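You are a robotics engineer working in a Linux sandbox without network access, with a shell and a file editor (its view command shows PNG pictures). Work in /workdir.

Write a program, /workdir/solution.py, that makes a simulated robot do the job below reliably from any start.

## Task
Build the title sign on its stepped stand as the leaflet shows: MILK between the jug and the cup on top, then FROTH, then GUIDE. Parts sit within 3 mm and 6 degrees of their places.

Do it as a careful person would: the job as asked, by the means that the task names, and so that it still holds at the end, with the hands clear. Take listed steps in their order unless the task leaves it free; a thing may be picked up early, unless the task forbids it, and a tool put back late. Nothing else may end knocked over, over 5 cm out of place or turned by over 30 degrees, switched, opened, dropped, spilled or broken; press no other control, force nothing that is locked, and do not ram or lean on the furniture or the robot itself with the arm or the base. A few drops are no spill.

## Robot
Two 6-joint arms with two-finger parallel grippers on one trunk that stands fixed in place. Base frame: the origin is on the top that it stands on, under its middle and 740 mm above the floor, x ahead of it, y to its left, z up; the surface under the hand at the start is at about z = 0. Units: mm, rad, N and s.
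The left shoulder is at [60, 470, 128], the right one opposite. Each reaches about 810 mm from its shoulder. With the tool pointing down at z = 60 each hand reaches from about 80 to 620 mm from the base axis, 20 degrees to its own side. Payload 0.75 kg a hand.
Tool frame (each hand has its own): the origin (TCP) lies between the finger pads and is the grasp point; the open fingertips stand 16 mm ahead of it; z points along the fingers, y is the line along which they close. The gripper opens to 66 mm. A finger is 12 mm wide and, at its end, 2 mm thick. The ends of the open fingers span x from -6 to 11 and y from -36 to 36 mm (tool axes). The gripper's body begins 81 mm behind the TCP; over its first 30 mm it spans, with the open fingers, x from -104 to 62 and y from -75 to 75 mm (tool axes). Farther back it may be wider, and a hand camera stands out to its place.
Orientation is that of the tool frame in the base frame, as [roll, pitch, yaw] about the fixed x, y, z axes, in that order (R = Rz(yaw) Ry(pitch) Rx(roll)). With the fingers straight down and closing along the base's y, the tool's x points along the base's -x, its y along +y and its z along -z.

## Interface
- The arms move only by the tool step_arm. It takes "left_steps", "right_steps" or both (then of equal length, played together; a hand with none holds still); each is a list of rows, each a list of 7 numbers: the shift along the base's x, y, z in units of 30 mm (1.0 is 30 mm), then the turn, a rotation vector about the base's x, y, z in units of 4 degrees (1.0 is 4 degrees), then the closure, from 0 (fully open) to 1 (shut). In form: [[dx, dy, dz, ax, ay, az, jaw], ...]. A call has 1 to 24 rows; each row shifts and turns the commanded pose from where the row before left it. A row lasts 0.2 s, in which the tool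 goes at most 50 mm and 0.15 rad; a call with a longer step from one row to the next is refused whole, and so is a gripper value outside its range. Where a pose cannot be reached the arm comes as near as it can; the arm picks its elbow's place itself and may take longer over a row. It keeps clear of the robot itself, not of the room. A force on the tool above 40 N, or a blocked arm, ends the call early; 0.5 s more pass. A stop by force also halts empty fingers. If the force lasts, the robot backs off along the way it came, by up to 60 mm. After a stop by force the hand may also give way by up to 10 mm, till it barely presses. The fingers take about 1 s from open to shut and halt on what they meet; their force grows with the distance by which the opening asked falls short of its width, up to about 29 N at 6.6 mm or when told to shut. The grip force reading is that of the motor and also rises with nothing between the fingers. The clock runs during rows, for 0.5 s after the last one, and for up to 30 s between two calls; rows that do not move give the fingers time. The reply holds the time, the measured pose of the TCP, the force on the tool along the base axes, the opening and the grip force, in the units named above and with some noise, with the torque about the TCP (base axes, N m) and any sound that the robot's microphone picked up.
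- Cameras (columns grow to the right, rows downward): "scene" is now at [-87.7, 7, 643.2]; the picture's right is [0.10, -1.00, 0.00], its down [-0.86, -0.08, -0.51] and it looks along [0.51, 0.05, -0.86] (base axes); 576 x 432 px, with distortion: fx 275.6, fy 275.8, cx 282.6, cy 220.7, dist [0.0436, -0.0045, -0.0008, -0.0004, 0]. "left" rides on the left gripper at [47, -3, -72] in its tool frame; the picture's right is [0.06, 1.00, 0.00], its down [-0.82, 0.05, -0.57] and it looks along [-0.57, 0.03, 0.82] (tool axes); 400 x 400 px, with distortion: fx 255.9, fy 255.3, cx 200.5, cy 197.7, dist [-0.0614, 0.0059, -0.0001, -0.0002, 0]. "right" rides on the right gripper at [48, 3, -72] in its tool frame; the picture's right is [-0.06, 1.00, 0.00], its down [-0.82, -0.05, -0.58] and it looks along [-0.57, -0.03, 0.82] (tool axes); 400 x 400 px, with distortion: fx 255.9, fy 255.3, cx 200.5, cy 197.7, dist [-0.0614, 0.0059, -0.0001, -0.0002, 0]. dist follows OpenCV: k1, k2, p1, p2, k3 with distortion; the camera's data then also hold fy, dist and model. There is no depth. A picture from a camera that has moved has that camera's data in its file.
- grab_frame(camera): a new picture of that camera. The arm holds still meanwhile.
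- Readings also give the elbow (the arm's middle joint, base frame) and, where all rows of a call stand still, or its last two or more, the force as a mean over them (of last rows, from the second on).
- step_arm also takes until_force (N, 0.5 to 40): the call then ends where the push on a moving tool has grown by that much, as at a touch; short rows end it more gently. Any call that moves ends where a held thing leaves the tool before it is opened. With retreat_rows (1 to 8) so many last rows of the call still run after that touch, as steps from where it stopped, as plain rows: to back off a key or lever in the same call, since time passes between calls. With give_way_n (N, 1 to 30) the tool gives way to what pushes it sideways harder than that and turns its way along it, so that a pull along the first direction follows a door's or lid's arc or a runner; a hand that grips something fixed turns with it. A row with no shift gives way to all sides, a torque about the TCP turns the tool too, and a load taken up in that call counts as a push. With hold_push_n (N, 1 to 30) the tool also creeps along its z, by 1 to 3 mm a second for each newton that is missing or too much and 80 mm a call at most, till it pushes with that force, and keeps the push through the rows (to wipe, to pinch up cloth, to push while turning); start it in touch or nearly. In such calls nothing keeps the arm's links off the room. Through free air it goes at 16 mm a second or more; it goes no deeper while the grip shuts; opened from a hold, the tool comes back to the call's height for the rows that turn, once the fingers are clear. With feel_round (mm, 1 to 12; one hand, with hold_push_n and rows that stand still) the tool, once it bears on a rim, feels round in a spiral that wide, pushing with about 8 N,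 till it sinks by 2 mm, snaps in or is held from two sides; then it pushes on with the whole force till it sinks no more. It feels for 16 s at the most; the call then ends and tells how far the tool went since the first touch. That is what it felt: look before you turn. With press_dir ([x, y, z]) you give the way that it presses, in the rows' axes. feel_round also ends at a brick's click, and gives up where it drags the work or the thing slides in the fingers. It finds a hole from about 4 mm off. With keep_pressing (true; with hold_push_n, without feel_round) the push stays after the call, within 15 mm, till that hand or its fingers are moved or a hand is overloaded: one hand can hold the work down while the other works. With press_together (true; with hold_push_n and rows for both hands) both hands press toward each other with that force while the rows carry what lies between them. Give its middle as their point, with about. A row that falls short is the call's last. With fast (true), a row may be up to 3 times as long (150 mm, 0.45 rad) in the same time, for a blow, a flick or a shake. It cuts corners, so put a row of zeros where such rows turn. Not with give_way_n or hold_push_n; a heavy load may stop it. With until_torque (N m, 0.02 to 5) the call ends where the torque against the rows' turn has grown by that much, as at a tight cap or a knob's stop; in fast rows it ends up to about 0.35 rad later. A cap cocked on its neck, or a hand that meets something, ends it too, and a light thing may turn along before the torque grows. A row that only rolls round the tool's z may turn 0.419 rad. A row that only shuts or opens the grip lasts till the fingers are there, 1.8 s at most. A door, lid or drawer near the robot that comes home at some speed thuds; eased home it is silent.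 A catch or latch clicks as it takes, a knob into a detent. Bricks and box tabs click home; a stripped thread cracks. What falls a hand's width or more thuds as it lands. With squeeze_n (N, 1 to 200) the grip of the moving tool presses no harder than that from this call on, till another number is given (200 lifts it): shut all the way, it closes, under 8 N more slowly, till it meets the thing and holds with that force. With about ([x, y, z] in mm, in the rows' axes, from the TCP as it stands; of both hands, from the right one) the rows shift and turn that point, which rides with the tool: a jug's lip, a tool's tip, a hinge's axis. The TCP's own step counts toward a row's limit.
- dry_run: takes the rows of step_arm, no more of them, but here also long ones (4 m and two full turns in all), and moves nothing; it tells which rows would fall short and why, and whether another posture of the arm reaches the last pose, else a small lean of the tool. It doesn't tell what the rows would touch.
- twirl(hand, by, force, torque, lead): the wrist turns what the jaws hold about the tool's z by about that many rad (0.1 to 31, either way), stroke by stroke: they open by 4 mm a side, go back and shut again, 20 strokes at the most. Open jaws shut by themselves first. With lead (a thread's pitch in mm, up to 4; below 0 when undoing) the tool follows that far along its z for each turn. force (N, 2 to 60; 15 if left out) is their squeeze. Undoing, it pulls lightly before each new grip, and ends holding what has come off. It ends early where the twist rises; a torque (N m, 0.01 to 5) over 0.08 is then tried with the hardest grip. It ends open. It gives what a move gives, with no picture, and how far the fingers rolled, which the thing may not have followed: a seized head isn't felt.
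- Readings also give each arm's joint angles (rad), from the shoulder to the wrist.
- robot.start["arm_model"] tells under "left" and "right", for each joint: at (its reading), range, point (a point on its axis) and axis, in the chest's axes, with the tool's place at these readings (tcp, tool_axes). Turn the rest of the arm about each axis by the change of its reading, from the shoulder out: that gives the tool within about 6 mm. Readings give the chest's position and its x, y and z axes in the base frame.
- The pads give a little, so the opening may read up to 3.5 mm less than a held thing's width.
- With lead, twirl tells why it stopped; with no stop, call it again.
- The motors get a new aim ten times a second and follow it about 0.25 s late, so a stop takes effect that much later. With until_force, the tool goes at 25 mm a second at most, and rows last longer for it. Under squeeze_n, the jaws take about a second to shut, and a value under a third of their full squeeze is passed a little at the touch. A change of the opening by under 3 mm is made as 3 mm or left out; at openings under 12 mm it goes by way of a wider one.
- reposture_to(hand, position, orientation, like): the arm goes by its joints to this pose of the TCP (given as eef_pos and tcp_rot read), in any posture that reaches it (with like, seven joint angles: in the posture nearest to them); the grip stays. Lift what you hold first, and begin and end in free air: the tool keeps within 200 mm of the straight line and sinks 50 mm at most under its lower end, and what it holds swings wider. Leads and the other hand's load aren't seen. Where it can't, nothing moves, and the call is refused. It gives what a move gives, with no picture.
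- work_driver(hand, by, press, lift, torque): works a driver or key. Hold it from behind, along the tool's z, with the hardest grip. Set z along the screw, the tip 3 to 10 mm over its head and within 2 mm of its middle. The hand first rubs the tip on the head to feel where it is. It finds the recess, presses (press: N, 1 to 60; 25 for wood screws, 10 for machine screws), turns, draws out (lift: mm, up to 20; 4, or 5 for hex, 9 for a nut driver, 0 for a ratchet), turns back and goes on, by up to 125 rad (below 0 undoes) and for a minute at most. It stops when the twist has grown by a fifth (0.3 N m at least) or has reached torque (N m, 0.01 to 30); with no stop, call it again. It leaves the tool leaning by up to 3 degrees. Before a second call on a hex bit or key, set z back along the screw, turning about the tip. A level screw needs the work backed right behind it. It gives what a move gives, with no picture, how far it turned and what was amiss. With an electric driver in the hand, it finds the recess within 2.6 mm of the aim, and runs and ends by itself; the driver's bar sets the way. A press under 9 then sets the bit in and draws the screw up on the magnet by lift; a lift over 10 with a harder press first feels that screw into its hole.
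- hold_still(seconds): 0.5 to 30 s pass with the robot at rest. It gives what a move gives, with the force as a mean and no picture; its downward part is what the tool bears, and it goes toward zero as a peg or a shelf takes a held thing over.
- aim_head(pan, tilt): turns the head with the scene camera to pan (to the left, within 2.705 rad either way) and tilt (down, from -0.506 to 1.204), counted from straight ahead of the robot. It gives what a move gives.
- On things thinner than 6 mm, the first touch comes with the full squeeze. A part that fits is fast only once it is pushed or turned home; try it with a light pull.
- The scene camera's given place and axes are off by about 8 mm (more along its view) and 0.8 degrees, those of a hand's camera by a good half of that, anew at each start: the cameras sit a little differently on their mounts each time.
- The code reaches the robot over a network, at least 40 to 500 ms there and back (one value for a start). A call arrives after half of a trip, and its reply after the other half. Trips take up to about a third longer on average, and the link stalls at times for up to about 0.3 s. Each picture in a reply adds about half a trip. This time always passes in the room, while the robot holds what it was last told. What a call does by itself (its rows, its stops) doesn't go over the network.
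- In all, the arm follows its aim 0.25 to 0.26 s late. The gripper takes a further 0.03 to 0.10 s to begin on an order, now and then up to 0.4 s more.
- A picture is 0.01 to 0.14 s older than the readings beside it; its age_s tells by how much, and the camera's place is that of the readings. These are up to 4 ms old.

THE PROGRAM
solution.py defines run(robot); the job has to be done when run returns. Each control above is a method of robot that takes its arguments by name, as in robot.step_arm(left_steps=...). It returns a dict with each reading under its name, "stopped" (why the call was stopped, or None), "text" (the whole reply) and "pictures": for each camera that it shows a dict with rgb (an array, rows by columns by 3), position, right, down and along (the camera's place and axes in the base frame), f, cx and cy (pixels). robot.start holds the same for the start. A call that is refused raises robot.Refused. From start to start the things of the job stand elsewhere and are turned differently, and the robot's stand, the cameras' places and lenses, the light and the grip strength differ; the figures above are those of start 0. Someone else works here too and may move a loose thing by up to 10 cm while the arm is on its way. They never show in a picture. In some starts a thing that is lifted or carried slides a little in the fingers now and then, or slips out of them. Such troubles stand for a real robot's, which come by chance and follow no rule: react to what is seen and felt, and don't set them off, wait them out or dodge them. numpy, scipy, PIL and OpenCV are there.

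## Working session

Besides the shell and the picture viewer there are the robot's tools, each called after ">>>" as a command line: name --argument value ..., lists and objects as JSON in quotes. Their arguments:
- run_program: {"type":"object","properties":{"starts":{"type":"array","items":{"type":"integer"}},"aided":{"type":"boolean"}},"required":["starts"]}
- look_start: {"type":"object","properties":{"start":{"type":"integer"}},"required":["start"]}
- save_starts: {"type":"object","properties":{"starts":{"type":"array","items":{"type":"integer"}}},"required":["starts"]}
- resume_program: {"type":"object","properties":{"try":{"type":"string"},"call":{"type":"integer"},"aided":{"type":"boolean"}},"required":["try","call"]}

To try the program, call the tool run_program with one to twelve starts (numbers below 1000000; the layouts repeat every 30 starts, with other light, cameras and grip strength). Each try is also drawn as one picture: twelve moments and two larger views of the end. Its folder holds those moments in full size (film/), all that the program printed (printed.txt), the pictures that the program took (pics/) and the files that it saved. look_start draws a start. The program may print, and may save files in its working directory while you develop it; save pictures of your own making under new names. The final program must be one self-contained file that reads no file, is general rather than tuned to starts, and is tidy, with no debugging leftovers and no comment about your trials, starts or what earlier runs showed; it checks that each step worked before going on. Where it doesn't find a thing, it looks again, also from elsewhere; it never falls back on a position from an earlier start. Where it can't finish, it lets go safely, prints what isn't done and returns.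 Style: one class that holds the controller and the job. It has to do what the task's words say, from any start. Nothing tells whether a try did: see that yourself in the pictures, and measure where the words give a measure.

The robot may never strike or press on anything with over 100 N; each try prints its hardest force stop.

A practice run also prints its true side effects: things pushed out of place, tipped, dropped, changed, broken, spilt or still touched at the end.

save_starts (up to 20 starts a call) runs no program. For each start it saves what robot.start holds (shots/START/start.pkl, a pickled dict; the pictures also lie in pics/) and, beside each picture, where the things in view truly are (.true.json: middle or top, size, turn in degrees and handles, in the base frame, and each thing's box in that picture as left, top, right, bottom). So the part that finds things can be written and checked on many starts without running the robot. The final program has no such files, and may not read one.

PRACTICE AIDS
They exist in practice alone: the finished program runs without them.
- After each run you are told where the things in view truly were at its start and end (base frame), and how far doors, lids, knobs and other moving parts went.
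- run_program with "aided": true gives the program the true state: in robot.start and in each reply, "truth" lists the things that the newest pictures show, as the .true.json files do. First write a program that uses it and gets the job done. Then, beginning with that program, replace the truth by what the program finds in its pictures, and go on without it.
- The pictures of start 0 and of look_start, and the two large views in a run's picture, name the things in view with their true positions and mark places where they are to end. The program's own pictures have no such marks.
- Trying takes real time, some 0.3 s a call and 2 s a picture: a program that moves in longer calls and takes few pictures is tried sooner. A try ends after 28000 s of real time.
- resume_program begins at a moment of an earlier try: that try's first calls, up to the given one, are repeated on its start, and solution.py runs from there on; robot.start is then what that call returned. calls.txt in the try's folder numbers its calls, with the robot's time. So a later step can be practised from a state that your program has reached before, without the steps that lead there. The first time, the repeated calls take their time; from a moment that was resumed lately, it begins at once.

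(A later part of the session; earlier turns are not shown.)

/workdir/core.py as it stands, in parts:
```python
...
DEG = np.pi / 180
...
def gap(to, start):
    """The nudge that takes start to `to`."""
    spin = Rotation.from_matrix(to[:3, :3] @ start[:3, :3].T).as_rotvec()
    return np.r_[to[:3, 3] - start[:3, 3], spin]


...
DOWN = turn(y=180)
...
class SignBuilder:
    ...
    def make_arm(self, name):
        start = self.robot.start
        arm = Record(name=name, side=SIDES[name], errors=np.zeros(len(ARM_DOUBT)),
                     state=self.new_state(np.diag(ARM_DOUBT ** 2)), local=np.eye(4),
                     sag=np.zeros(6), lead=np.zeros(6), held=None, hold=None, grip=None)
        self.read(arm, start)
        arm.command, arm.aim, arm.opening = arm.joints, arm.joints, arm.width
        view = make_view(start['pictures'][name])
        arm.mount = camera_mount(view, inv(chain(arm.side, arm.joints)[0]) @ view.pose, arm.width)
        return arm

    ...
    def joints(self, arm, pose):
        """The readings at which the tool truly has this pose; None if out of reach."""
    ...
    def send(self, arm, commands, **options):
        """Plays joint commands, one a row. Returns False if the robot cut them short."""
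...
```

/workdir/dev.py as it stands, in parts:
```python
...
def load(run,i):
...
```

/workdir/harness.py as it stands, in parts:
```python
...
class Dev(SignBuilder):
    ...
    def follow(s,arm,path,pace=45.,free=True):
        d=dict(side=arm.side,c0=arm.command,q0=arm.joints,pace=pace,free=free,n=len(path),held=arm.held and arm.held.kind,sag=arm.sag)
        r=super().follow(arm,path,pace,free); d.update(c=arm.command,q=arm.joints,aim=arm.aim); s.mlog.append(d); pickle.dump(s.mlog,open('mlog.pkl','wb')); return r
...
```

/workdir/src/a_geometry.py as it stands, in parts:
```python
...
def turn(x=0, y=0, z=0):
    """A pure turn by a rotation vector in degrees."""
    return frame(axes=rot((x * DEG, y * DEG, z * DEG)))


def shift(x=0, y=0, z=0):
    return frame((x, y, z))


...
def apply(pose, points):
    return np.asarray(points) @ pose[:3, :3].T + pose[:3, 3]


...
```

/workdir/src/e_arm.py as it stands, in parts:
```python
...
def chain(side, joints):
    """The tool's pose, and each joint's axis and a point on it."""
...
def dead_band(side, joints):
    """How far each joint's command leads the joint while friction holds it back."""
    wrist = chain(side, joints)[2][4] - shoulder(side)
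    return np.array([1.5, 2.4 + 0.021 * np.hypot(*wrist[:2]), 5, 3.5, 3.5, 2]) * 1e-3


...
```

View /workdir/tmp/a.png

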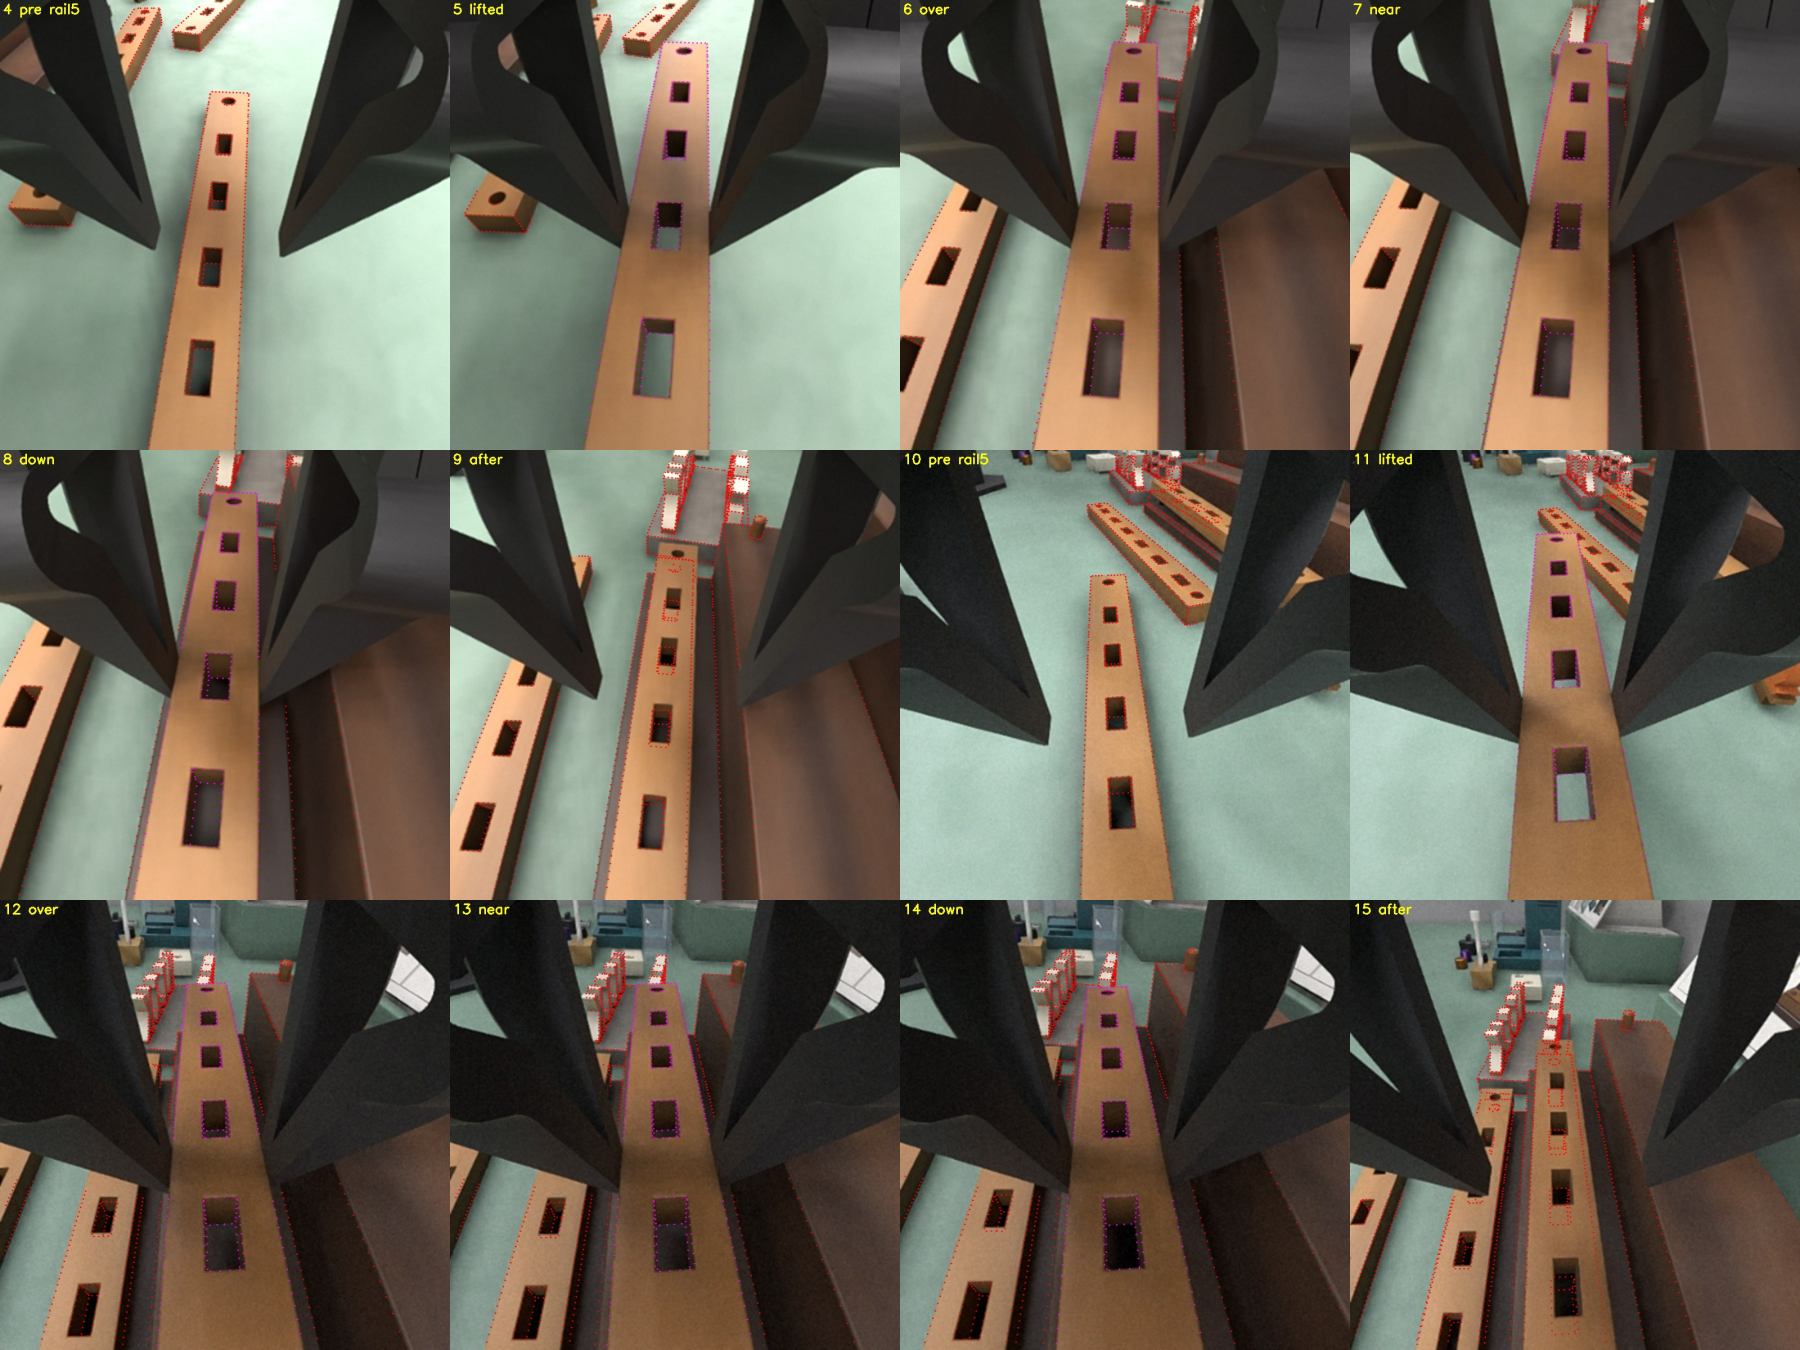

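```bash
cd /workdir && cat > t16.py <<'E'
from harness import *
L=pickle.load(open('runs/010_start0/mlog.pkl','rb'))
np.set_printoptions(precision=1,suppress=True,linewidth=220,formatter={'float':lambda x:'%6.1f'%x})
n=0
for i,d in enumerate(L):
    if not d['free']: continue
    dc=(d['c']-d['c0'])*1e3; dq=(d['q']-d['q0'])*1e3
    big=np.abs(dq).max()>30
    if 60<i<150: print(i,d['side'],'B' if big else ' ','dc',dc.clip(-99,99),'dq',dq.clip(-99,99),'lag',(d['c']-d['q'])*1e3)
E
python t16.py | cut -c1-175
```

```text
62 1 B dc [  -3.2   53.0  -99.0  -11.5   99.0   56.3] dq [  -0.8   22.6  -99.0    1.2   99.0   49.3] lag [   3.4  -15.0    5.8  -19.6  -10.7    8.7]
63 1 B dc [ -99.0  -99.0   99.0  -99.0   99.0   99.0] dq [ -99.0  -99.0   99.0  -99.0   99.0   99.0] lag [   8.4   -2.2   11.8  -15.0   -4.7   14.0]
64 -1 B dc [  99.0   99.0  -99.0   99.0  -99.0  -99.0] dq [  99.0   99.0  -99.0   99.0  -99.0  -99.0] lag [  15.8  -18.9   41.4   -9.9  -42.5   -4.9]
65 -1 B dc [  20.1  -44.1   70.8  -11.9  -98.3  -17.9] dq [  23.5  -18.0   80.9   -5.0  -99.0  -24.1] lag [  12.3  -45.0   31.2  -16.7  -36.9    1.4]
66 -1   dc [  -6.4   -0.1  -20.2   -6.9   12.6   10.2] dq [  -0.1   -6.8   -1.0   -8.4    0.6    6.2] lag [   6.0  -38.3   12.0  -15.2  -24.9    5.4]
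67 -1 B dc [  -3.2   44.2   31.3   10.7  -48.2  -19.8] dq [  -1.1    8.9   29.8    3.4  -52.7  -14.8] lag [   3.8   -3.1   13.5   -7.9  -20.4    0.4]
68 -1   dc [  -2.2   16.0  -18.5    0.3   18.5   -1.0] dq [  -3.0   18.2   -5.3    4.8   13.4   -1.1] lag [   4.6   -5.2    0.2  -12.4  -15.3    0.4]
69 -1   dc [   0.8  -28.1   -3.3   -7.0   -8.9    0.0] dq [  -0.5   -0.3  -11.1   -9.5    3.3    0.0] lag [   5.9  -33.1    8.1   -9.9  -27.5    0.4]
70 -1   dc [   1.3   -1.9   17.9   12.0   -5.2   -0.0] dq [  -0.3    0.2    5.6    8.4   -8.8   -2.5] lag [   7.4  -35.1   20.3   -6.3  -24.0    2.9]
71 -1 B dc [   1.4  -38.5  -82.0  -14.4   99.0   39.7] dq [  -0.0  -31.5  -70.1   -2.5   99.0   34.1] lag [   8.6  -39.9    4.6  -18.8  -16.7    6.1]
72 -1 B dc [  99.0  -63.6  -15.6  -99.0  -99.0   99.0] dq [  99.0  -99.0    5.7  -99.0  -99.0   99.0] lag [  14.3    4.7  -16.7  -12.5   -4.2   13.2]
73 -1 B dc [   2.5   21.0   58.8   17.7  -60.6  -11.9] dq [   7.2   19.9   50.7   13.7  -67.6  -13.5] lag [   9.5    5.8   -8.6   -8.4    2.8   14.9]
74 -1   dc [  -6.2    2.0    0.7    9.6   10.1   -5.0] dq [  -0.5    3.7    1.3    9.1    4.1   -0.2] lag [   3.8    4.0   -9.2   -7.9    8.8   10.1]
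75 -1   dc [  -5.7  -25.2   -0.5    0.5   -1.0   -4.8] dq [  -3.6   -0.0   -0.6    0.0    9.5   -2.0] lag [   1.7  -21.2   -9.1   -7.5   -1.8    7.3]
76 -1   dc [  -2.1   -1.7    0.0    0.4  -10.5   -2.8] dq [  -4.8    0.2   -1.2    4.7   -7.4   -3.2] lag [   4.4  -23.1   -7.9  -11.7   -4.8    7.7]
81 -1 B dc [   0.4  -44.7  -99.0  -16.9   99.0   24.3] dq [  -0.3   -2.3  -99.0  -12.2   99.0   33.5] lag [   4.3  -30.7  -11.3  -12.5    2.6    7.7]
82 -1 B dc [ -99.0  -99.0   99.0  -24.0  -27.8  -99.0] dq [ -99.0  -99.0   99.0  -26.6  -10.6  -99.0] lag [   8.4   -1.0    7.7   -9.4  -18.8   13.1]
83 -1 B dc [   6.0   27.5   45.7   -1.5  -75.3    0.3] dq [   3.2   26.2   41.9    3.0  -71.7    0.9] lag [  11.2    0.2   11.6  -14.0  -22.5   12.5]
84 -1 B dc [   2.9   25.5   32.6   -0.3  -55.7  -11.3] dq [   2.5   20.5   40.1   -0.5  -60.0  -11.8] lag [  11.6    5.2    4.0  -13.8  -18.2   12.9]
85 -1   dc [   0.4    5.0  -17.5    0.2   11.3    0.5] dq [   0.4   10.8  -10.0   -1.4    7.3    0.8] lag [  11.6   -0.5   -3.5  -12.2  -14.1   12.6]
86 -1 B dc [  -0.2  -78.2  -66.3  -11.1   99.0   27.0] dq [   1.0  -51.5  -67.8  -11.9   99.0   32.4] lag [  10.7  -30.0    2.5  -12.8  -18.1   10.7]
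87 -1 B dc [  99.0   99.0  -99.0  -76.0   99.0   99.0] dq [  99.0   99.0  -99.0  -80.3   99.0   99.0] lag [   4.1   10.7  -11.5   -8.5    9.6   -0.8]
88 -1 B dc [ -12.2   17.2   42.3   15.5  -31.9  -20.0] dq [  -8.6   17.7   44.4   16.4  -30.6  -24.4] lag [   0.4   10.2  -13.7   -9.4    8.3    3.6]
89 -1   dc [  -1.6   -1.1    0.6  -11.9   -1.8    6.5] dq [   0.2    2.7   -2.7  -12.7    2.2    6.4] lag [  -1.3    6.4  -10.4   -8.7    4.3    3.7]
90 -1   dc [  -1.8  -26.5    3.3   14.8   -4.0   -7.9] dq [  -1.0   -0.5    0.8    9.6   -1.0   -2.7] lag [  -2.2  -19.6   -7.9   -3.6    1.4   -1.4]
91 -1   dc [  -0.8   -3.3    2.5   -8.9   -2.9   -1.2] dq [  -3.1   -0.4    0.5   -3.1   -3.4   -2.6] lag [   0.2  -22.5   -6.0   -9.3    1.9   -0.1]
92 -1   dc [   3.0   -2.9    2.0    1.2    0.5    1.4] dq [  -0.4    0.1   -0.8    0.3    1.0   -2.3] lag [   3.6  -25.5   -3.2   -8.5    1.4    3.7]
93 -1   dc [   2.7   -3.0    2.8    0.9   -0.5    3.7] dq [   0.6    0.2    2.7   -2.1   -0.7    2.6] lag [   5.7  -28.7   -3.1   -5.5    1.6    4.8]
94 -1   dc [   2.2   -3.2    0.1    4.9    0.2    1.1] dq [  -0.6   -1.1    1.3    4.0    1.3   -1.3] lag [   8.4  -30.8   -4.2   -4.6    0.5    7.2]
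95 -1   dc [   2.7   -2.1   -1.2   -1.0   -1.2    2.4] dq [   3.8   -5.0    1.3    0.1   -1.2    4.1] lag [   7.4  -28.0   -6.8   -5.7    0.6    5.5]
96 -1   dc [  -1.1   29.3   -8.8   -1.1    0.1   -5.7] dq [   0.7   -0.4   -1.2   -0.8   -2.5   -5.9] lag [   5.6    1.8  -14.4   -6.0    3.2    5.7]
98 -1 B dc [   2.7   -0.3  -99.0   -0.7   99.0   16.3] dq [  -0.3    0.6  -99.0    1.4   99.0    7.2] lag [   5.6    2.3  -15.7   -9.4    5.7   13.0]
99 -1 B dc [ -99.0  -99.0   99.0  -99.0   99.0   99.0] dq [ -99.0  -99.0   99.0  -99.0   99.0   99.0] lag [  -3.1   -0.5   11.7   -1.0   -7.3    5.6]
100 1 B dc [  99.0   99.0  -99.0   18.0  -99.0   99.0] dq [  99.0   99.0  -99.0   -7.9  -99.0   99.0] lag [ -11.2    7.2    1.6   13.3  -14.1  -15.6]
101 1 B dc [ -22.3   14.2   26.7   22.5  -62.5  -29.0] dq [ -19.7   14.0   28.9   16.1  -68.0  -25.2] lag [ -13.8    7.4   -0.6   19.7   -8.6  -19.4]
102 1 B dc [  -2.7   24.4   27.4    6.4  -48.3   -3.9] dq [  -3.9   22.4   24.6    7.8  -44.7   -5.3] lag [ -12.5    9.4    2.1   18.4  -12.2  -18.0]
103 1 B dc [   4.6  -69.8  -77.9   -8.3   99.0    5.6] dq [  -2.7  -41.7  -60.7   -6.3   99.0   -0.6] lag [  -2.9  -19.7  -17.1    9.7    2.4   -4.7]
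104 1 B dc [  99.0   99.0  -99.0  -99.0   99.0   99.0] dq [  99.0   99.0  -99.0  -99.0   99.0   99.0] lag [  -5.4  -32.1   26.3   11.8  -23.8    6.8]
105 1 B dc [  -1.2   -5.0   90.0   -9.9  -78.2   16.5] dq [   0.0   -1.4   92.4   -3.7  -78.1   20.5] lag [  -6.5  -35.8   23.9    5.6  -23.9    2.8]
106 1   dc [  -0.8   -4.6    0.3   10.4   -1.9   -7.8] dq [  -0.0    2.0    2.1   -2.1   -2.5    5.5] lag [  -7.2  -42.4   22.0   18.1  -23.2  -10.5]
107 1   dc [  -0.7   -6.7  -10.0    5.5    0.6   -9.3] dq [  -0.4  -11.8    3.6    7.2   -7.0  -14.2] lag [  -7.6  -37.2    8.4   16.4  -15.6   -5.6]
108 1   dc [  -0.3   31.3   -5.4   -8.7    7.6    8.9] dq [  -1.3    1.9   -1.0   -0.1    5.3    3.4] lag [  -6.6   -7.9    4.0    7.8  -13.4   -0.0]
113 1 B dc [   0.4  -10.4  -99.0   -6.4   99.0    9.3] dq [  -0.5   -0.9  -99.0    4.2   99.0   -1.0] lag [  -7.1  -37.2   10.6   10.6  -21.4   -2.8]
114 1 B dc [ -99.0  -99.0   99.0   99.0  -99.0  -99.0] dq [ -99.0  -99.0   99.0   99.0  -99.0  -99.0] lag [  -0.2   -1.6   19.8  -11.5  -31.2    6.8]
115 1 B dc [   7.6   36.1   39.5  -28.6  -64.4    0.8] dq [   0.3   33.8   43.6  -21.6  -65.4   -3.0] lag [   7.1    0.7   15.7  -18.6  -30.1   10.7]
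116 1   dc [   7.3    2.3  -14.1   -0.0    1.1    4.0] dq [   9.5    1.5    1.9   -2.1   -7.2    2.2] lag [   4.9    1.5   -0.3  -16.5  -21.9   12.5]
117 1 B dc [  -5.4   30.0   34.1   14.0  -57.1  -15.4] dq [  -2.9   31.6   18.3    7.8  -50.6  -14.2] lag [   2.4   -0.1   15.5  -10.4  -28.4   11.3]
118 1   dc [   0.5  -20.8    5.8    1.2    0.5    6.8] dq [  -0.0   -0.5    8.4    4.0   -4.0    1.9] lag [   3.0  -20.4   12.9  -13.2  -23.9   16.3]
119 1 B dc [   1.0  -61.4  -84.2  -21.0   99.0   28.9] dq [  -1.4  -61.0  -64.4  -20.3   99.0   27.9] lag [   6.0  -19.1   -8.1  -14.8  -13.0   13.2]
120 1 B dc [  99.0   99.0  -99.0  -61.5   99.0   99.0] dq [  99.0   99.0  -99.0  -59.8   99.0   99.0] lag [   7.0   -5.1  -10.7  -16.4   -1.1   15.7]
121 1 B dc [  -0.5    3.3   54.0   11.1  -51.3  -18.6] dq [   1.0    2.6   35.9    6.1  -43.4   -7.3] lag [   5.5   -4.4    7.5  -11.3   -9.1    4.4]
122 1   dc [  -4.9    5.8    2.3    2.7   12.2  -10.2] dq [  -1.1    4.6    0.2    2.8    4.9  -11.4] lag [   1.6   -3.1    9.6  -11.4   -1.8    5.5]
123 1   dc [  -2.3    1.2    2.1   -0.1    0.3    1.2] dq [  -1.2   -0.6    1.5    2.7   -1.5   -3.9] lag [   0.4   -1.3   10.2  -14.2    0.0   10.6]
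124 1   dc [  -1.2    1.8    0.6   -7.0    1.8    5.0] dq [  -0.4   -0.3    0.4    0.5    0.4    1.4] lag [  -0.4    0.8   10.3  -21.8    1.5   14.2]
125 1   dc [  -0.8    2.1    0.1   -3.3    1.4    3.6] dq [   0.3   -0.3    0.9   -2.8    3.7    0.8] lag [  -1.4    3.1    9.5  -22.3   -0.8   16.9]
126 1   dc [  -1.1    2.3   -0.8   -0.5   -7.0    2.8] dq [  -0.2    0.3   -0.3    0.3    0.8    8.6] lag [  -2.3    5.1    9.1  -23.1   -8.6   11.1]
127 1   dc [  -0.9    2.0   -0.5   -0.8   -3.0   -9.8] dq [  -0.2    0.9   -1.8   -1.9    1.8   -1.6] lag [  -3.0    6.2   10.4  -22.0  -13.4    3.0]
128 1   dc [  -0.7    1.1    1.3    1.1   -4.8   -4.2] dq [  -1.6   -3.6    7.3   -1.6  -11.0   -6.1] lag [  -2.1   10.9    4.4  -19.4   -7.3    4.9]
129 1   dc [   0.9    4.7  -10.0    5.9   13.1    5.9] dq [  -1.3   -0.6    1.5    3.9   -0.3   -2.3] lag [   0.0   16.2   -7.1  -17.4    6.1   13.1]
134 1 B dc [  -4.5  -35.7  -98.2  -14.0   99.0   19.5] dq [  -3.7   -0.7  -90.6  -12.8   99.0   17.6] lag [   3.8  -35.9   -5.6  -15.2   -8.2    9.5]
135 1 B dc [ -99.0  -99.0   99.0  -99.0  -99.0   99.0] dq [ -99.0  -99.0   99.0  -99.0  -99.0   99.0] lag [  -8.1   10.9   -7.0   11.5   -4.9  -10.5]
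136 1 B dc [  -8.2   40.8   31.5   36.2  -46.6  -28.1] dq [  -5.2   45.1   26.8   26.1  -45.8  -21.8] lag [ -11.1    6.6   -2.4   21.6   -5.7  -16.8]
137 1 B dc [  -3.0   17.5   35.5   10.1  -53.4   -6.4] dq [  -1.0   15.9   36.8   11.4  -55.9   -3.0] lag [ -13.1    8.3   -3.6   20.3   -3.2  -20.2]
138 1 B dc [  -2.0  -65.9  -84.8   -1.3   99.0   -3.3] dq [  -5.2  -36.8  -77.6    3.2   99.0   -5.2] lag [  -9.8  -24.1  -12.5   15.7   -4.1  -16.4]
139 1 B dc [  99.0   99.0  -99.0  -99.0   99.0   99.0] dq [  99.0   99.0  -99.0  -99.0   99.0   99.0] lag [  -9.3    1.8   -4.1   14.8   -6.6  -14.1]
140 1 B dc [  -9.9   21.1   35.2   16.6  -51.3   -9.4] dq [ -12.3   18.0   27.3    9.3  -46.7   -6.3] lag [  -6.9    4.9    3.8   22.2  -11.3  -17.2]
141 1   dc [   8.9  -30.8   28.8    1.1  -28.6   12.7] dq [   1.5  -14.7   23.2   -0.1  -22.9    9.1] lag [   0.5  -11.2    9.4   23.4  -16.9  -13.6]
142 1   dc [   4.4   33.7    5.6    1.2   -5.7   -0.5] dq [   5.0    0.5    3.7    3.5  -13.2   -1.2] lag [  -0.1   22.0   11.3   21.1   -9.4  -12.9]
143 1   dc [  -0.6    8.3    1.9   -7.0   14.6    0.7] dq [   5.9    4.3   -5.6   -2.3    8.3   -1.6] lag [  -6.5   26.0   18.7   16.4   -3.1  -10.7]
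144 1   dc [  -6.5    4.0    7.4   -0.0   -0.7    2.3] dq [   0.7   -0.1    0.5   -0.0   -0.6   -1.2] lag [ -13.8   30.1   25.6   16.4   -3.3   -7.2]
145 1   dc [  -7.2    4.1    6.9   -0.0   -0.1    3.5] dq [   1.9    3.3    4.9   -1.5   -3.6    3.0] lag [ -22.8   30.9   27.6   17.8    0.1   -6.7]
146 1   dc [  -9.1    0.8    2.0    1.5    3.4    0.5] dq [  -2.0    6.9    0.3    0.5    3.1    2.1] lag [ -30.0   24.8   29.3   18.8    0.5   -8.4]
```

```bash
cd /workdir && cp solution.py exp_insert.py && cat > solution.py <<'E'
import sys; sys.path.insert(0,'/workdir')
from harness import *
def run(robot):
    s=Dev(robot); n=int(os.getcwd().split('start')[1]); rng=np.random.default_rng(n)
    arm=s.arms[1]
    P={0:shift(300,-350,200)@turn(z=90)@DOWN,1:shift(300,-150,200)@turn(z=90)@DOWN,2:shift(280,-40,200)@turn(z=90)@turn(y=160)}[n]
    q=s.joints(arm,P); s.follow(arm,[q]); s.follow(arm,[q]); c0=arm.command; band=dead_band(arm.side,q); print(q,band*1e3)
    def dither(scheme):
        per,a0,a1,cnt=scheme; out=[]
        for k in range(cnt):
            a=a0+(a1-a0)*k/max(cnt-1,1)
            out+= [c0+band*a*(-1)**k+1e-3*(-1)**k*3*(a/max(a0,.1))]*(per//2)
        return out+[c0]
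    for scheme in ((2,0,0,1),(2,2,.5,8),(2,2,.5,20),(2,4,.5,12),(2,3,.2,22),(4,1.6,.5,10),(4,2.5,.5,11)):
        L=[];X=[]
        for k in range(7):
            s.send(arm,[c0+rng.choice((-1,1),6)*(band+.012)]*2+dither(scheme)) if False else (s.send(arm,[c0+rng.choice((-1,1),6)*(band+.012)]*2),s.send(arm,dither(scheme)))
            L.append((c0-arm.joints)*1e3); X.append(apply(chain(arm.side,arm.joints)[0],(0,0,55)))
        print(scheme,'mean',np.mean(L,0).round(1),'sd',np.std(L,0).round(1),'xyz',np.std(X,0))
E
```

```text
(no output)
```

>>> run_program --starts '[0,1,2]' --aided true

```text
start 0: the program ran to its end; ended at 258 s after 100 calls; force stops 0; side effects: none; picture: runs/011_start0/film.png
truly, at the start (base frame, mm): stepped sign stand middle [400.0, 3.0, 59.0], turned -94.0 degrees; five-slot rail middle [175.0, 196.0, 8.0], turned -92.0 degrees; letter g middle [406.0, 210.0, 37.0], turned -99.0 degrees; letter u middle [431.0, -273.0, 38.0], turned -54.0 degrees; letter i middle [358.0, 264.0, 38.0], turned -99.0 degrees; letter d middle [428.0, 346.0, 38.0], turned -99.0 degrees; letter e middle [421.0, 301.0, 38.0], turned -99.0 degrees; five-slot rail middle [174.0, -181.0, 8.0], turned 73.0 degrees; letter f middle [413.0, 255.0, 38.0], turned -99.0 degrees; letter r middle [531.0, -314.0, 38.0], turned -54.0 degrees; letter o middle [504.0, -277.0, 37.0], turned -54.0 degrees; letter t middle [404.0, -235.0, 38.0], turned -54.0 degrees; letter h middle [373.0, 355.0, 38.0], turned -99.0 degrees; six-slot rail middle [267.0, 27.0, 8.0], turned -91.0 degrees; wooden jug picture middle [268.0, -293.0, 29.0], turned -178.0 degrees; letter m middle [477.0, -240.0, 38.0], turned -54.0 degrees
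truly, at the end (base frame, mm): stepped sign stand middle [400.0, 3.0, 59.0], turned -94.0 degrees; five-slot rail middle [175.0, 196.0, 8.0], turned -92.0 degrees; letter g middle [406.0, 210.0, 37.0], turned -99.0 degrees; letter u middle [431.0, -273.0, 38.0], turned -54.0 degrees; letter i middle [358.0, 264.0, 38.0], turned -99.0 degrees; letter d middle [428.0, 346.0, 38.0], turned -99.0 degrees; letter e middle [421.0, 301.0, 38.0], turned -99.0 degrees; five-slot rail middle [174.0, -181.0, 8.0], turned 73.0 degrees; letter f middle [413.0, 255.0, 38.0], turned -99.0 degrees; letter r middle [531.0, -314.0, 38.0], turned -54.0 degrees; letter o middle [504.0, -277.0, 37.0], turned -54.0 degrees; letter t middle [404.0, -235.0, 38.0], turned -54.0 degrees; letter h middle [373.0, 355.0, 38.0], turned -99.0 degrees; six-slot rail middle [267.0, 27.0, 8.0], turned -91.0 degrees; wooden jug picture middle [268.0, -293.0, 29.0], turned -178.0 degrees; letter m middle [477.0, -240.0, 38.0], turned -54.0 degrees
[ 0.46 -0.3   1.97  0.    1.46 -1.11] [1.5  8.03 5.   3.5  3.5  2.  ]
(2, 0, 0, 1) mean [ 13.5  -5.    7.7 -15.4 -12.7  14.4] sd [3.2 7.9 7.9 2.3 2.8 4.1] xyz [2.01 1.06 4.17]
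(2, 2, 0.5, 8) mean [ 15.9  -3.1   4.4 -14.9  -9.6  17.3] sd [1.8 1.8 2.9 1.5 0.9 3.8] xyz [0.57 0.6  1.09]
(2, 2, 0.5, 20) mean [ 13.8  -5.6   4.7 -14.5  -7.   15.1] sd [1.2 1.3 1.9 0.8 1.4 2. ] xyz [0.34 0.27 0.43]
(2, 4, 0.5, 12) mean [ 13.7  -6.3   3.6 -13.6  -5.7  14.6] sd [1.7 2.2 1.9 1.3 0.7 2.5] xyz [0.47 0.48 0.36]
(2, 3, 0.2, 22) mean [ 16.4  -5.1   0.8 -14.4  -4.7  15.8] sd [1.6 2.1 1.  0.7 1.  2.4] xyz [0.52 0.47 0.32]
(4, 1.6, 0.5, 10) mean [ 20.1  -6.8   2.2 -12.5  -3.9  20.9] sd [3.3 0.7 1.5 2.3 1.6 4.2] xyz [0.74 0.98 0.5 ]
(4, 2.5, 0.5, 11) mean [ 20.6  -9.2   5.9 -15.8  -5.8  21.3] sd [2.2 1.5 1.6 1.7 1.9 3.3] xyz [0.29 0.66 0.29]

start 1: the program crashed; ended at 105 s after 46 calls; force stops 0; side effects: none; picture: runs/011_start1/film.png
truly, at the start (base frame, mm): stepped sign stand middle [427.0, -98.0, 59.0], turned -92.0 degrees; five-slot rail middle [215.0, 70.0, 8.0], turned -90.0 degrees; letter g middle [384.0, 149.0, 37.0], turned -94.0 degrees; letter u middle [392.0, -345.0, 38.0], turned -86.0 degrees; letter i middle [331.0, 199.0, 38.0], turned -94.0 degrees; letter d middle [394.0, 287.0, 38.0], turned -94.0 degrees; letter e middle [390.0, 241.0, 38.0], turned -94.0 degrees; five-slot rail middle [117.0, -104.0, 8.0], turned -101.0 degrees; letter f middle [387.0, 195.0, 38.0], turned -94.0 degrees; letter r middle [412.0, -508.0, 29.0], turned -136.0 degrees; letter o middle [451.0, -387.0, 37.0], turned -86.0 degrees; letter t middle [389.0, -299.0, 38.0], turned -86.0 degrees; letter h middle [338.0, 291.0, 38.0], turned -94.0 degrees; six-slot rail middle [296.0, -124.0, 8.0], turned -93.0 degrees; wooden jug picture middle [244.0, -264.0, 29.0], turned 104.0 degrees; letter m middle [448.0, -341.0, 38.0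], turned -86.0 degrees
truly, at the end (base frame, mm): stepped sign stand middle [427.0, -98.0, 59.0], turned -92.0 degrees; five-slot rail middle [215.0, 70.0, 8.0], turned -90.0 degrees; letter g middle [384.0, 149.0, 37.0], turned -94.0 degrees; letter u middle [392.0, -345.0, 38.0], turned -86.0 degrees; letter i middle [331.0, 199.0, 38.0], turned -94.0 degrees; letter d middle [394.0, 287.0, 38.0], turned -94.0 degrees; letter e middle [390.0, 241.0, 38.0], turned -94.0 degrees; five-slot rail middle [117.0, -104.0, 8.0], turned -101.0 degrees; letter f middle [387.0, 195.0, 38.0], turned -94.0 degrees; letter r middle [412.0, -508.0, 29.0], turned -136.0 degrees; letter o middle [451.0, -387.0, 37.0], turned -86.0 degrees; letter t middle [389.0, -299.0, 38.0], turned -86.0 degrees; letter h middle [338.0, 291.0, 38.0], turned -94.0 degrees; six-slot rail middle [296.0, -124.0, 8.0], turned -93.0 degrees; wooden jug picture middle [244.0, -264.0, 29.0], turned 104.0 degrees; letter m middle [448.0, -341.0, 38.0], turned -86.0 degrees
[ 0.93  0.14  1.49  0.    1.51 -0.64] [ 1.5 10.8  5.   3.5  3.5  2. ]
(2, 0, 0, 1) mean [ 4.6 -2.3 -4.  -2.8  0.9  4. ] sd [ 4.8 15.   7.6  3.   5.2  5.8] xyz [1.15 1.89 4.77]
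(2, 2, 0.5, 8) mean [ 5.4 -2.4 -6.5 -2.7  3.   0.9] sd [1.7 2.7 4.6 1.  3.6 1.5] xyz [0.59 0.98 1.47]
(2, 2, 0.5, 20) mean [ 6.1  0.4 -6.8 -4.5  3.3  4.3] sd [1.1 1.9 4.4 1.8 3.8 1.5] xyz [0.68 0.74 1.16]
Traceback (most recent call last):
  File "solution.py", line 17, in run
    s.send(arm,[c0+rng.choice((-1,1),6)*(band+.012)]*2+dither(scheme)) if False else (s.send(arm,[c0+rng.choice((-1,1),6)*(band+.012)]*2),s.send(arm,dither(scheme)))
                                                                                                                                          ~~~~~~^^^^^^^^^^^^^^^^^^^^
  File "/workdir/core.py", line 920, in send
    reply = self.robot.step_arm(**{arm.name + '_steps': rows[first:first + 24]}, **options)
Refused: row 2 steps farther than a row can; nothing moved

start 2: the program crashed; ended at 84 s after 46 calls; force stops 0; side effects: none; picture: runs/011_start2/film.png
truly, at the start (base frame, mm): stepped sign stand middle [405.0, -23.0, 59.0], turned -86.0 degrees; five-slot rail middle [208.0, 124.0, 8.0], turned -87.0 degrees; letter g middle [462.0, 191.0, 37.0], turned -81.0 degrees; letter u middle [392.0, -291.0, 38.0], turned -86.0 degrees; letter i middle [399.0, 227.0, 38.0], turned -81.0 degrees; letter d middle [440.0, 327.0, 38.0], turned -81.0 degrees; letter e middle [447.0, 282.0, 38.0], turned -81.0 degrees; five-slot rail middle [111.0, -20.0, 8.0], turned 74.0 degrees; letter f middle [454.0, 236.0, 38.0], turned -81.0 degrees; letter r middle [325.0, -448.0, 29.0], turned -33.0 degrees; letter o middle [451.0, -332.0, 37.0], turned -86.0 degrees; letter t middle [388.0, -245.0, 38.0], turned -86.0 degrees; letter h middle [384.0, 318.0, 38.0], turned -81.0 degrees; six-slot rail middle [275.0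, -3.0, 8.0], turned 87.0 degrees; wooden jug picture middle [159.0, -298.0, 29.0], turned 67.0 degrees; letter m middle [448.0, -286.0, 38.0], turned -86.0 degrees
truly, at the end (base frame, mm): stepped sign stand middle [405.0, -23.0, 59.0], turned -86.0 degrees; five-slot rail middle [208.0, 124.0, 8.0], turned -87.0 degrees; letter g middle [462.0, 191.0, 37.0], turned -81.0 degrees; letter u middle [392.0, -291.0, 38.0], turned -86.0 degrees; letter i middle [399.0, 227.0, 38.0], turned -81.0 degrees; letter d middle [440.0, 327.0, 38.0], turned -81.0 degrees; letter e middle [447.0, 282.0, 38.0], turned -81.0 degrees; five-slot rail middle [111.0, -20.0, 8.0], turned 74.0 degrees; letter f middle [454.0, 236.0, 38.0], turned -81.0 degrees; letter r middle [325.0, -448.0, 29.0], turned -33.0 degrees; letter o middle [451.0, -332.0, 37.0], turned -86.0 degrees; letter t middle [388.0, -245.0, 38.0], turned -86.0 degrees; letter h middle [384.0, 318.0, 38.0], turned -81.0 degrees; six-slot rail middle [275.0, -3.0, 8.0], turned 87.0 degrees; wooden jug picture middle [159.0, -298.0, 29.0], turned 67.0 degrees; letter m middle [448.0, -286.0, 38.0], turned -86.0 degrees
[ 1.02  0.22  1.42  0.19  1.21 -0.59] [ 1.5  11.29  5.    3.5   3.5   2.  ]
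(2, 0, 0, 1) mean [ 3.8 -1.7 -8.3 -7.5  0.6  4.4] sd [4.6 8.5 5.9 2.9 3.  4.7] xyz [2.41 1.49 4.57]
(2, 2, 0.5, 8) mean [ 4.5 -9.1 -4.5 -7.3  0.5  5.9] sd [1.3 5.4 5.  1.6 4.6 2.2] xyz [0.65 0.96 2.28]
(2, 2, 0.5, 20) mean [ 6.4 -6.  -7.  -8.8  1.1  8.6] sd [1.2 2.2 2.5 1.3 2.5 3. ] xyz [0.75 0.66 1.29]
Traceback (most recent call last):
  File "solution.py", line 17, in run
    s.send(arm,[c0+rng.choice((-1,1),6)*(band+.012)]*2+dither(scheme)) if False else (s.send(arm,[c0+rng.choice((-1,1),6)*(band+.012)]*2),s.send(arm,dither(scheme)))
                                                                                                                                          ~~~~~~^^^^^^^^^^^^^^^^^^^^
  File "/workdir/core.py", line 920, in send
    reply = self.robot.step_arm(**{arm.name + '_steps': rows[first:first + 24]}, **options)
Refused: row 1 steps farther than a row can; nothing moved
```

```bash
cd /workdir && cat > solution.py <<'E'
import sys; sys.path.insert(0,'/workdir')
from harness import *
def run(robot):
    s=Dev(robot); arm=s.arms[1]; last=[None]
    def dry(P):
        a=chain(arm.side,arm.command)[0]; up=shift(z=150)@P
        rows=[(gap(y,x)/np.repeat((30,4*DEG),3)).tolist()+[0.] for x,y in((a,up),(up,P))]
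        return robot.dry_run(right_steps=rows)
    r=dry(shift(94,-334,23)@turn(z=90)@DOWN); print({k:v for k,v in r.items() if k!='pictures'})
    r=dry(shift(300,-334,23)@turn(z=90)@DOWN); print({k:v for k,v in r.items() if k!='pictures'})
    r=dry(shift(0,-40,23)@turn(z=90)@DOWN); print(r['text'])
    r=dry(shift(290,300,340)@turn(z=90)@turn(y=110)); print(r['text'])
    for ang in (40,75,100):
      for yaw in (0,90,180,270):
        out=[]
        for rad in (110,130,150,170,190,210,230):
            P=shift(60,-470,23)@turn(z=ang)@shift(rad)@turn(z=yaw-90*0+(0 if yaw<180 else -360)*1)@DOWN
            t=dry(P)['text']; out.append('%d:%s'%(rad,'x' if 'short' in t and 'none' not in t.lower() else t[:6]))
        print(ang,yaw,*out)
E
```

```text
(no output)
```

>>> run_program --starts '[11]' --aided true

```text
start 11: the program ran to its end; ended at 6 s after 88 calls; force stops 0; side effects: none; picture: runs/012_start11/film.png
truly, at the start (base frame, mm): stepped sign stand middle [362.0, -30.0, 59.0], turned -84.0 degrees; five-slot rail middle [105.0, 40.0, 8.0], turned -89.0 degrees; letter g middle [430.0, 197.0, 37.0], turned -117.0 degrees; letter u middle [304.0, -281.0, 38.0], turned -99.0 degrees; letter i middle [401.0, 264.0, 38.0], turned -117.0 degrees; letter d middle [492.0, 321.0, 38.0], turned -117.0 degrees; letter e middle [471.0, 280.0, 38.0], turned -117.0 degrees; five-slot rail middle [94.0, -334.0, 8.0], turned 9.0 degrees; letter f middle [451.0, 239.0, 38.0], turned -117.0 degrees; letter r middle [415.0, -342.0, 29.0], turned 107.0 degrees; letter o middle [353.0, -335.0, 37.0], turned -99.0 degrees; letter t middle [312.0, -236.0, 38.0], turned -99.0 degrees; letter h middle [442.0, 346.0, 38.0], turned -117.0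 degrees; six-slot rail middle [219.0, 63.0, 8.0], turned -99.0 degrees; wooden jug picture middle [186.0, -134.0, 29.0], turned -179.0 degrees; letter m middle [360.0, -290.0, 38.0], turned -99.0 degrees
truly, at the end (base frame, mm): stepped sign stand middle [362.0, -30.0, 59.0], turned -84.0 degrees; five-slot rail middle [105.0, 40.0, 8.0], turned -89.0 degrees; letter g middle [430.0, 197.0, 37.0], turned -117.0 degrees; letter u middle [304.0, -281.0, 38.0], turned -99.0 degrees; letter i middle [401.0, 264.0, 38.0], turned -117.0 degrees; letter d middle [492.0, 321.0, 38.0], turned -117.0 degrees; letter e middle [471.0, 280.0, 38.0], turned -117.0 degrees; five-slot rail middle [94.0, -334.0, 8.0], turned 9.0 degrees; letter f middle [451.0, 239.0, 38.0], turned -117.0 degrees; letter r middle [415.0, -342.0, 29.0], turned 107.0 degrees; letter o middle [353.0, -335.0, 37.0], turned -99.0 degrees; letter t middle [312.0, -236.0, 38.0], turned -99.0 degrees; letter h middle [442.0, 346.0, 38.0], turned -117.0 degrees; six-slot rail middle [219.0, 63.0, 8.0], turned -99.0 degrees; wooden jug picture middle [186.0, -134.0, 29.0], turned -179.0 degrees; letter m middle [360.0, -290.0, 38.0], turned -99.0 degrees
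[34.0, 12.0, 57.0], 'yaw': -117.0, 'tilt': 0, 'foot_top_z': [9.0, 66.0]}, {'name': 'letter e', 'centre': [471.0, 280.0, 38.0], 'size': [34.0, 12.0, 57.0], 'yaw': -117.0, 'tilt': 0, 'foot_top_z': [9.0, 66.0]}, {'name': 'five-slot rail', 'centre': [94.0, -334.0, 8.0], 'size': [280.0, 28.0, 16.0], 'yaw': 9.0, 'tilt': 0, 'foot_top_z': [0.0, 16.0]}, {'name': 'letter f', 'centre': [451.0, 239.0, 38.0], 'size': [34.0, 12.0, 57.0], 'yaw': -117.0, 'tilt': 0, 'foot_top_z': [9.0, 66.0]}, {'name': 'letter r', 'centre': [415.0, -342.0, 29.0], 'size': [34.0, 12.0, 57.0], 'yaw': 107.0, 'tilt': 0, 'foot_top_z': [0.0, 57.0]}, {'name': 'letter o', 'centre': [353.0, -335.0, 37.0], 'size': [34.0, 12.0, 57.0], 'yaw': -99.0, 'tilt': 0, 'foot_top_z': [9.0, 66.0]}, {'name': 'letter t', 'centre': [312.0, -236.0, 38.0], 'size': [34.0, 12.0, 57.0], 'yaw': -99.0, 'tilt': 0, 'foot_top_z': [9.0, 66.0]}, {'name': 'letter h', 'centre': [442.0, 346.0, 38.0], 'size': [34.0, 12.0, 57.0], 'yaw': -117.0, 'tilt': 0, 'foot_top_z': [9.0, 66.0]}, {'name': 'six-slot rail', 'centre': [219.0, 63.0, 8.0], 'size': [280.0, 28.0, 16.0], 'yaw': -99.0, 'tilt': 0, 'foot_top_z': [0.0, 16.0]}, {'name': 'wooden jug picture', 'centre': [186.0, -134.0, 29.0], 'size': [34.0, 12.0, 57.0], 'yaw': -179.0, 'tilt': 0, 'foot_top_z': [0.0, 57.0]}, {'name': 'letter m', 'centre': [360.0, -290.0, 38.0], 'size': [34.0, 12.0, 57.0], 'yaw': -99.0, 'tilt': 0, 'foot_top_z': [9.0, 66.0]}]}
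right hand would fall short: row 1, 2 (row 1: the arm would meet the robot's body; short by 9.0 mm and 0.017 rad; no clear posture reaches the last pose from here)
right hand would fall short: row 1, 2 (row 1: the arm is stretched; short by 256.0 mm and 0.593 rad; no clear posture reaches the last pose from here)
40 0 110:x 130:x 150:every  170:every  190:every  210:every  230:every 
40 90 110:x 130:x 150:x 170:x 190:every  210:every  230:every 
40 180 110:x 130:x 150:x 170:x 190:x 210:x 230:x
40 270 110:x 130:x 150:x 170:x 190:every  210:every  230:every 
75 0 110:x 130:x 150:every  170:every  190:every  210:every  230:every 
75 90 110:x 130:x 150:x 170:every  190:every  210:every  230:every 
75 180 110:x 130:x 150:x 170:x 190:x 210:x 230:x
75 270 110:x 130:x 150:x 170:every  190:every  210:every  230:every 
100 0 110:x 130:x 150:every  170:every  190:every  210:every  230:every 
100 90 110:x 130:x 150:x 170:x 190:x 210:x 230:x
100 180 110:x 130:x 150:x 170:x 190:x 210:x 230:x
100 270 110:x 130:x 150:x 170:x 190:every  210:every  230:every
```

```bash
cd /workdir && head -2 runs/012_start11/printed.txt | sed 's/.truth.*//' | cut -c1-700; python - <<'E'
import pickle
d=pickle.load(open('/workdir/shots/11/start.pkl','rb')); print(d.keys()); print(d['text'][:1500])
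E
```

```text
{'stopped': None, 'text': "right hand would fall short: row 2 (row 2: the arm would meet the robot's body; short by 16.0 mm and 0.0 rad; no clear posture reaches the last pose from here; it does with the tool turned by [-0.192, -0.192, 0.0] rad about the base axes)", 'right hand would fall short': "row 2 (row 2: the arm would meet the robot's body; short by 16.0 mm and 0.0 rad; no clear posture reaches the last pose from here; it does with the tool turned by [-0.192, -0.192, 0.0] rad about the base axes)", 
{'stopped': None, 'text': 'every row is in reach', 'every row is in reach': '', 
dict_keys(['stopped', 'text', 'time', 'left_eef_pos', 'left_tcp_rot', 'left_wrist_force', 'left_torque', 'left_grip_width', 'left_finger_force', 'left_joint angles', 'left_elbow', 'right_eef_pos', 'right_tcp_rot', 'right_wrist_force', 'right_torque', 'right_grip_width', 'right_finger_force', 'right_joint angles', 'right_elbow', 'chest position', 'chest axes', 'head pan, tilt', 'pictures', 'arm_model'])
time: 0.0
left_eef_pos: [363.8, 420.1, 275.3]
left_tcp_rot: [3.14, -0.014, 3.14]
left_wrist_force: [-0.4, 1.0, -0.1]
left_torque: [-0.01, 0.02, 0.01]
left_grip_width: 66.1
left_finger_force: 0.0
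left_joint angles: [0.162, -0.152, 0.0, 1.583, 0.0, 1.724, 0.161]
left_elbow: [73.1, 468.0, 434.0]
right_eef_pos: [396.6, -471.1, 269.8]
right_tcp_rot: [-3.142, -0.014, -3.141]
right_wrist_force: [0.1, 0.7, 0.4]
right_torque: [0.02, 0.01, 0.01]
right_grip_width: 66.1
right_finger_force: 0.0
right_joint angles: [-0.002, -0.058, 0.0, 1.499, -0.002, 1.716, -0.003]
right_elbow: [102.0, -470.0, 431.0]
chest position: [0.2, 0.1, 128.0]
chest axes: [[1.0, 0.0, 0.0], [0.0, 1.0, 0.0], [0.0, 0.0, 1.0]]
head pan, tilt: [-0.208, 1.136]
```

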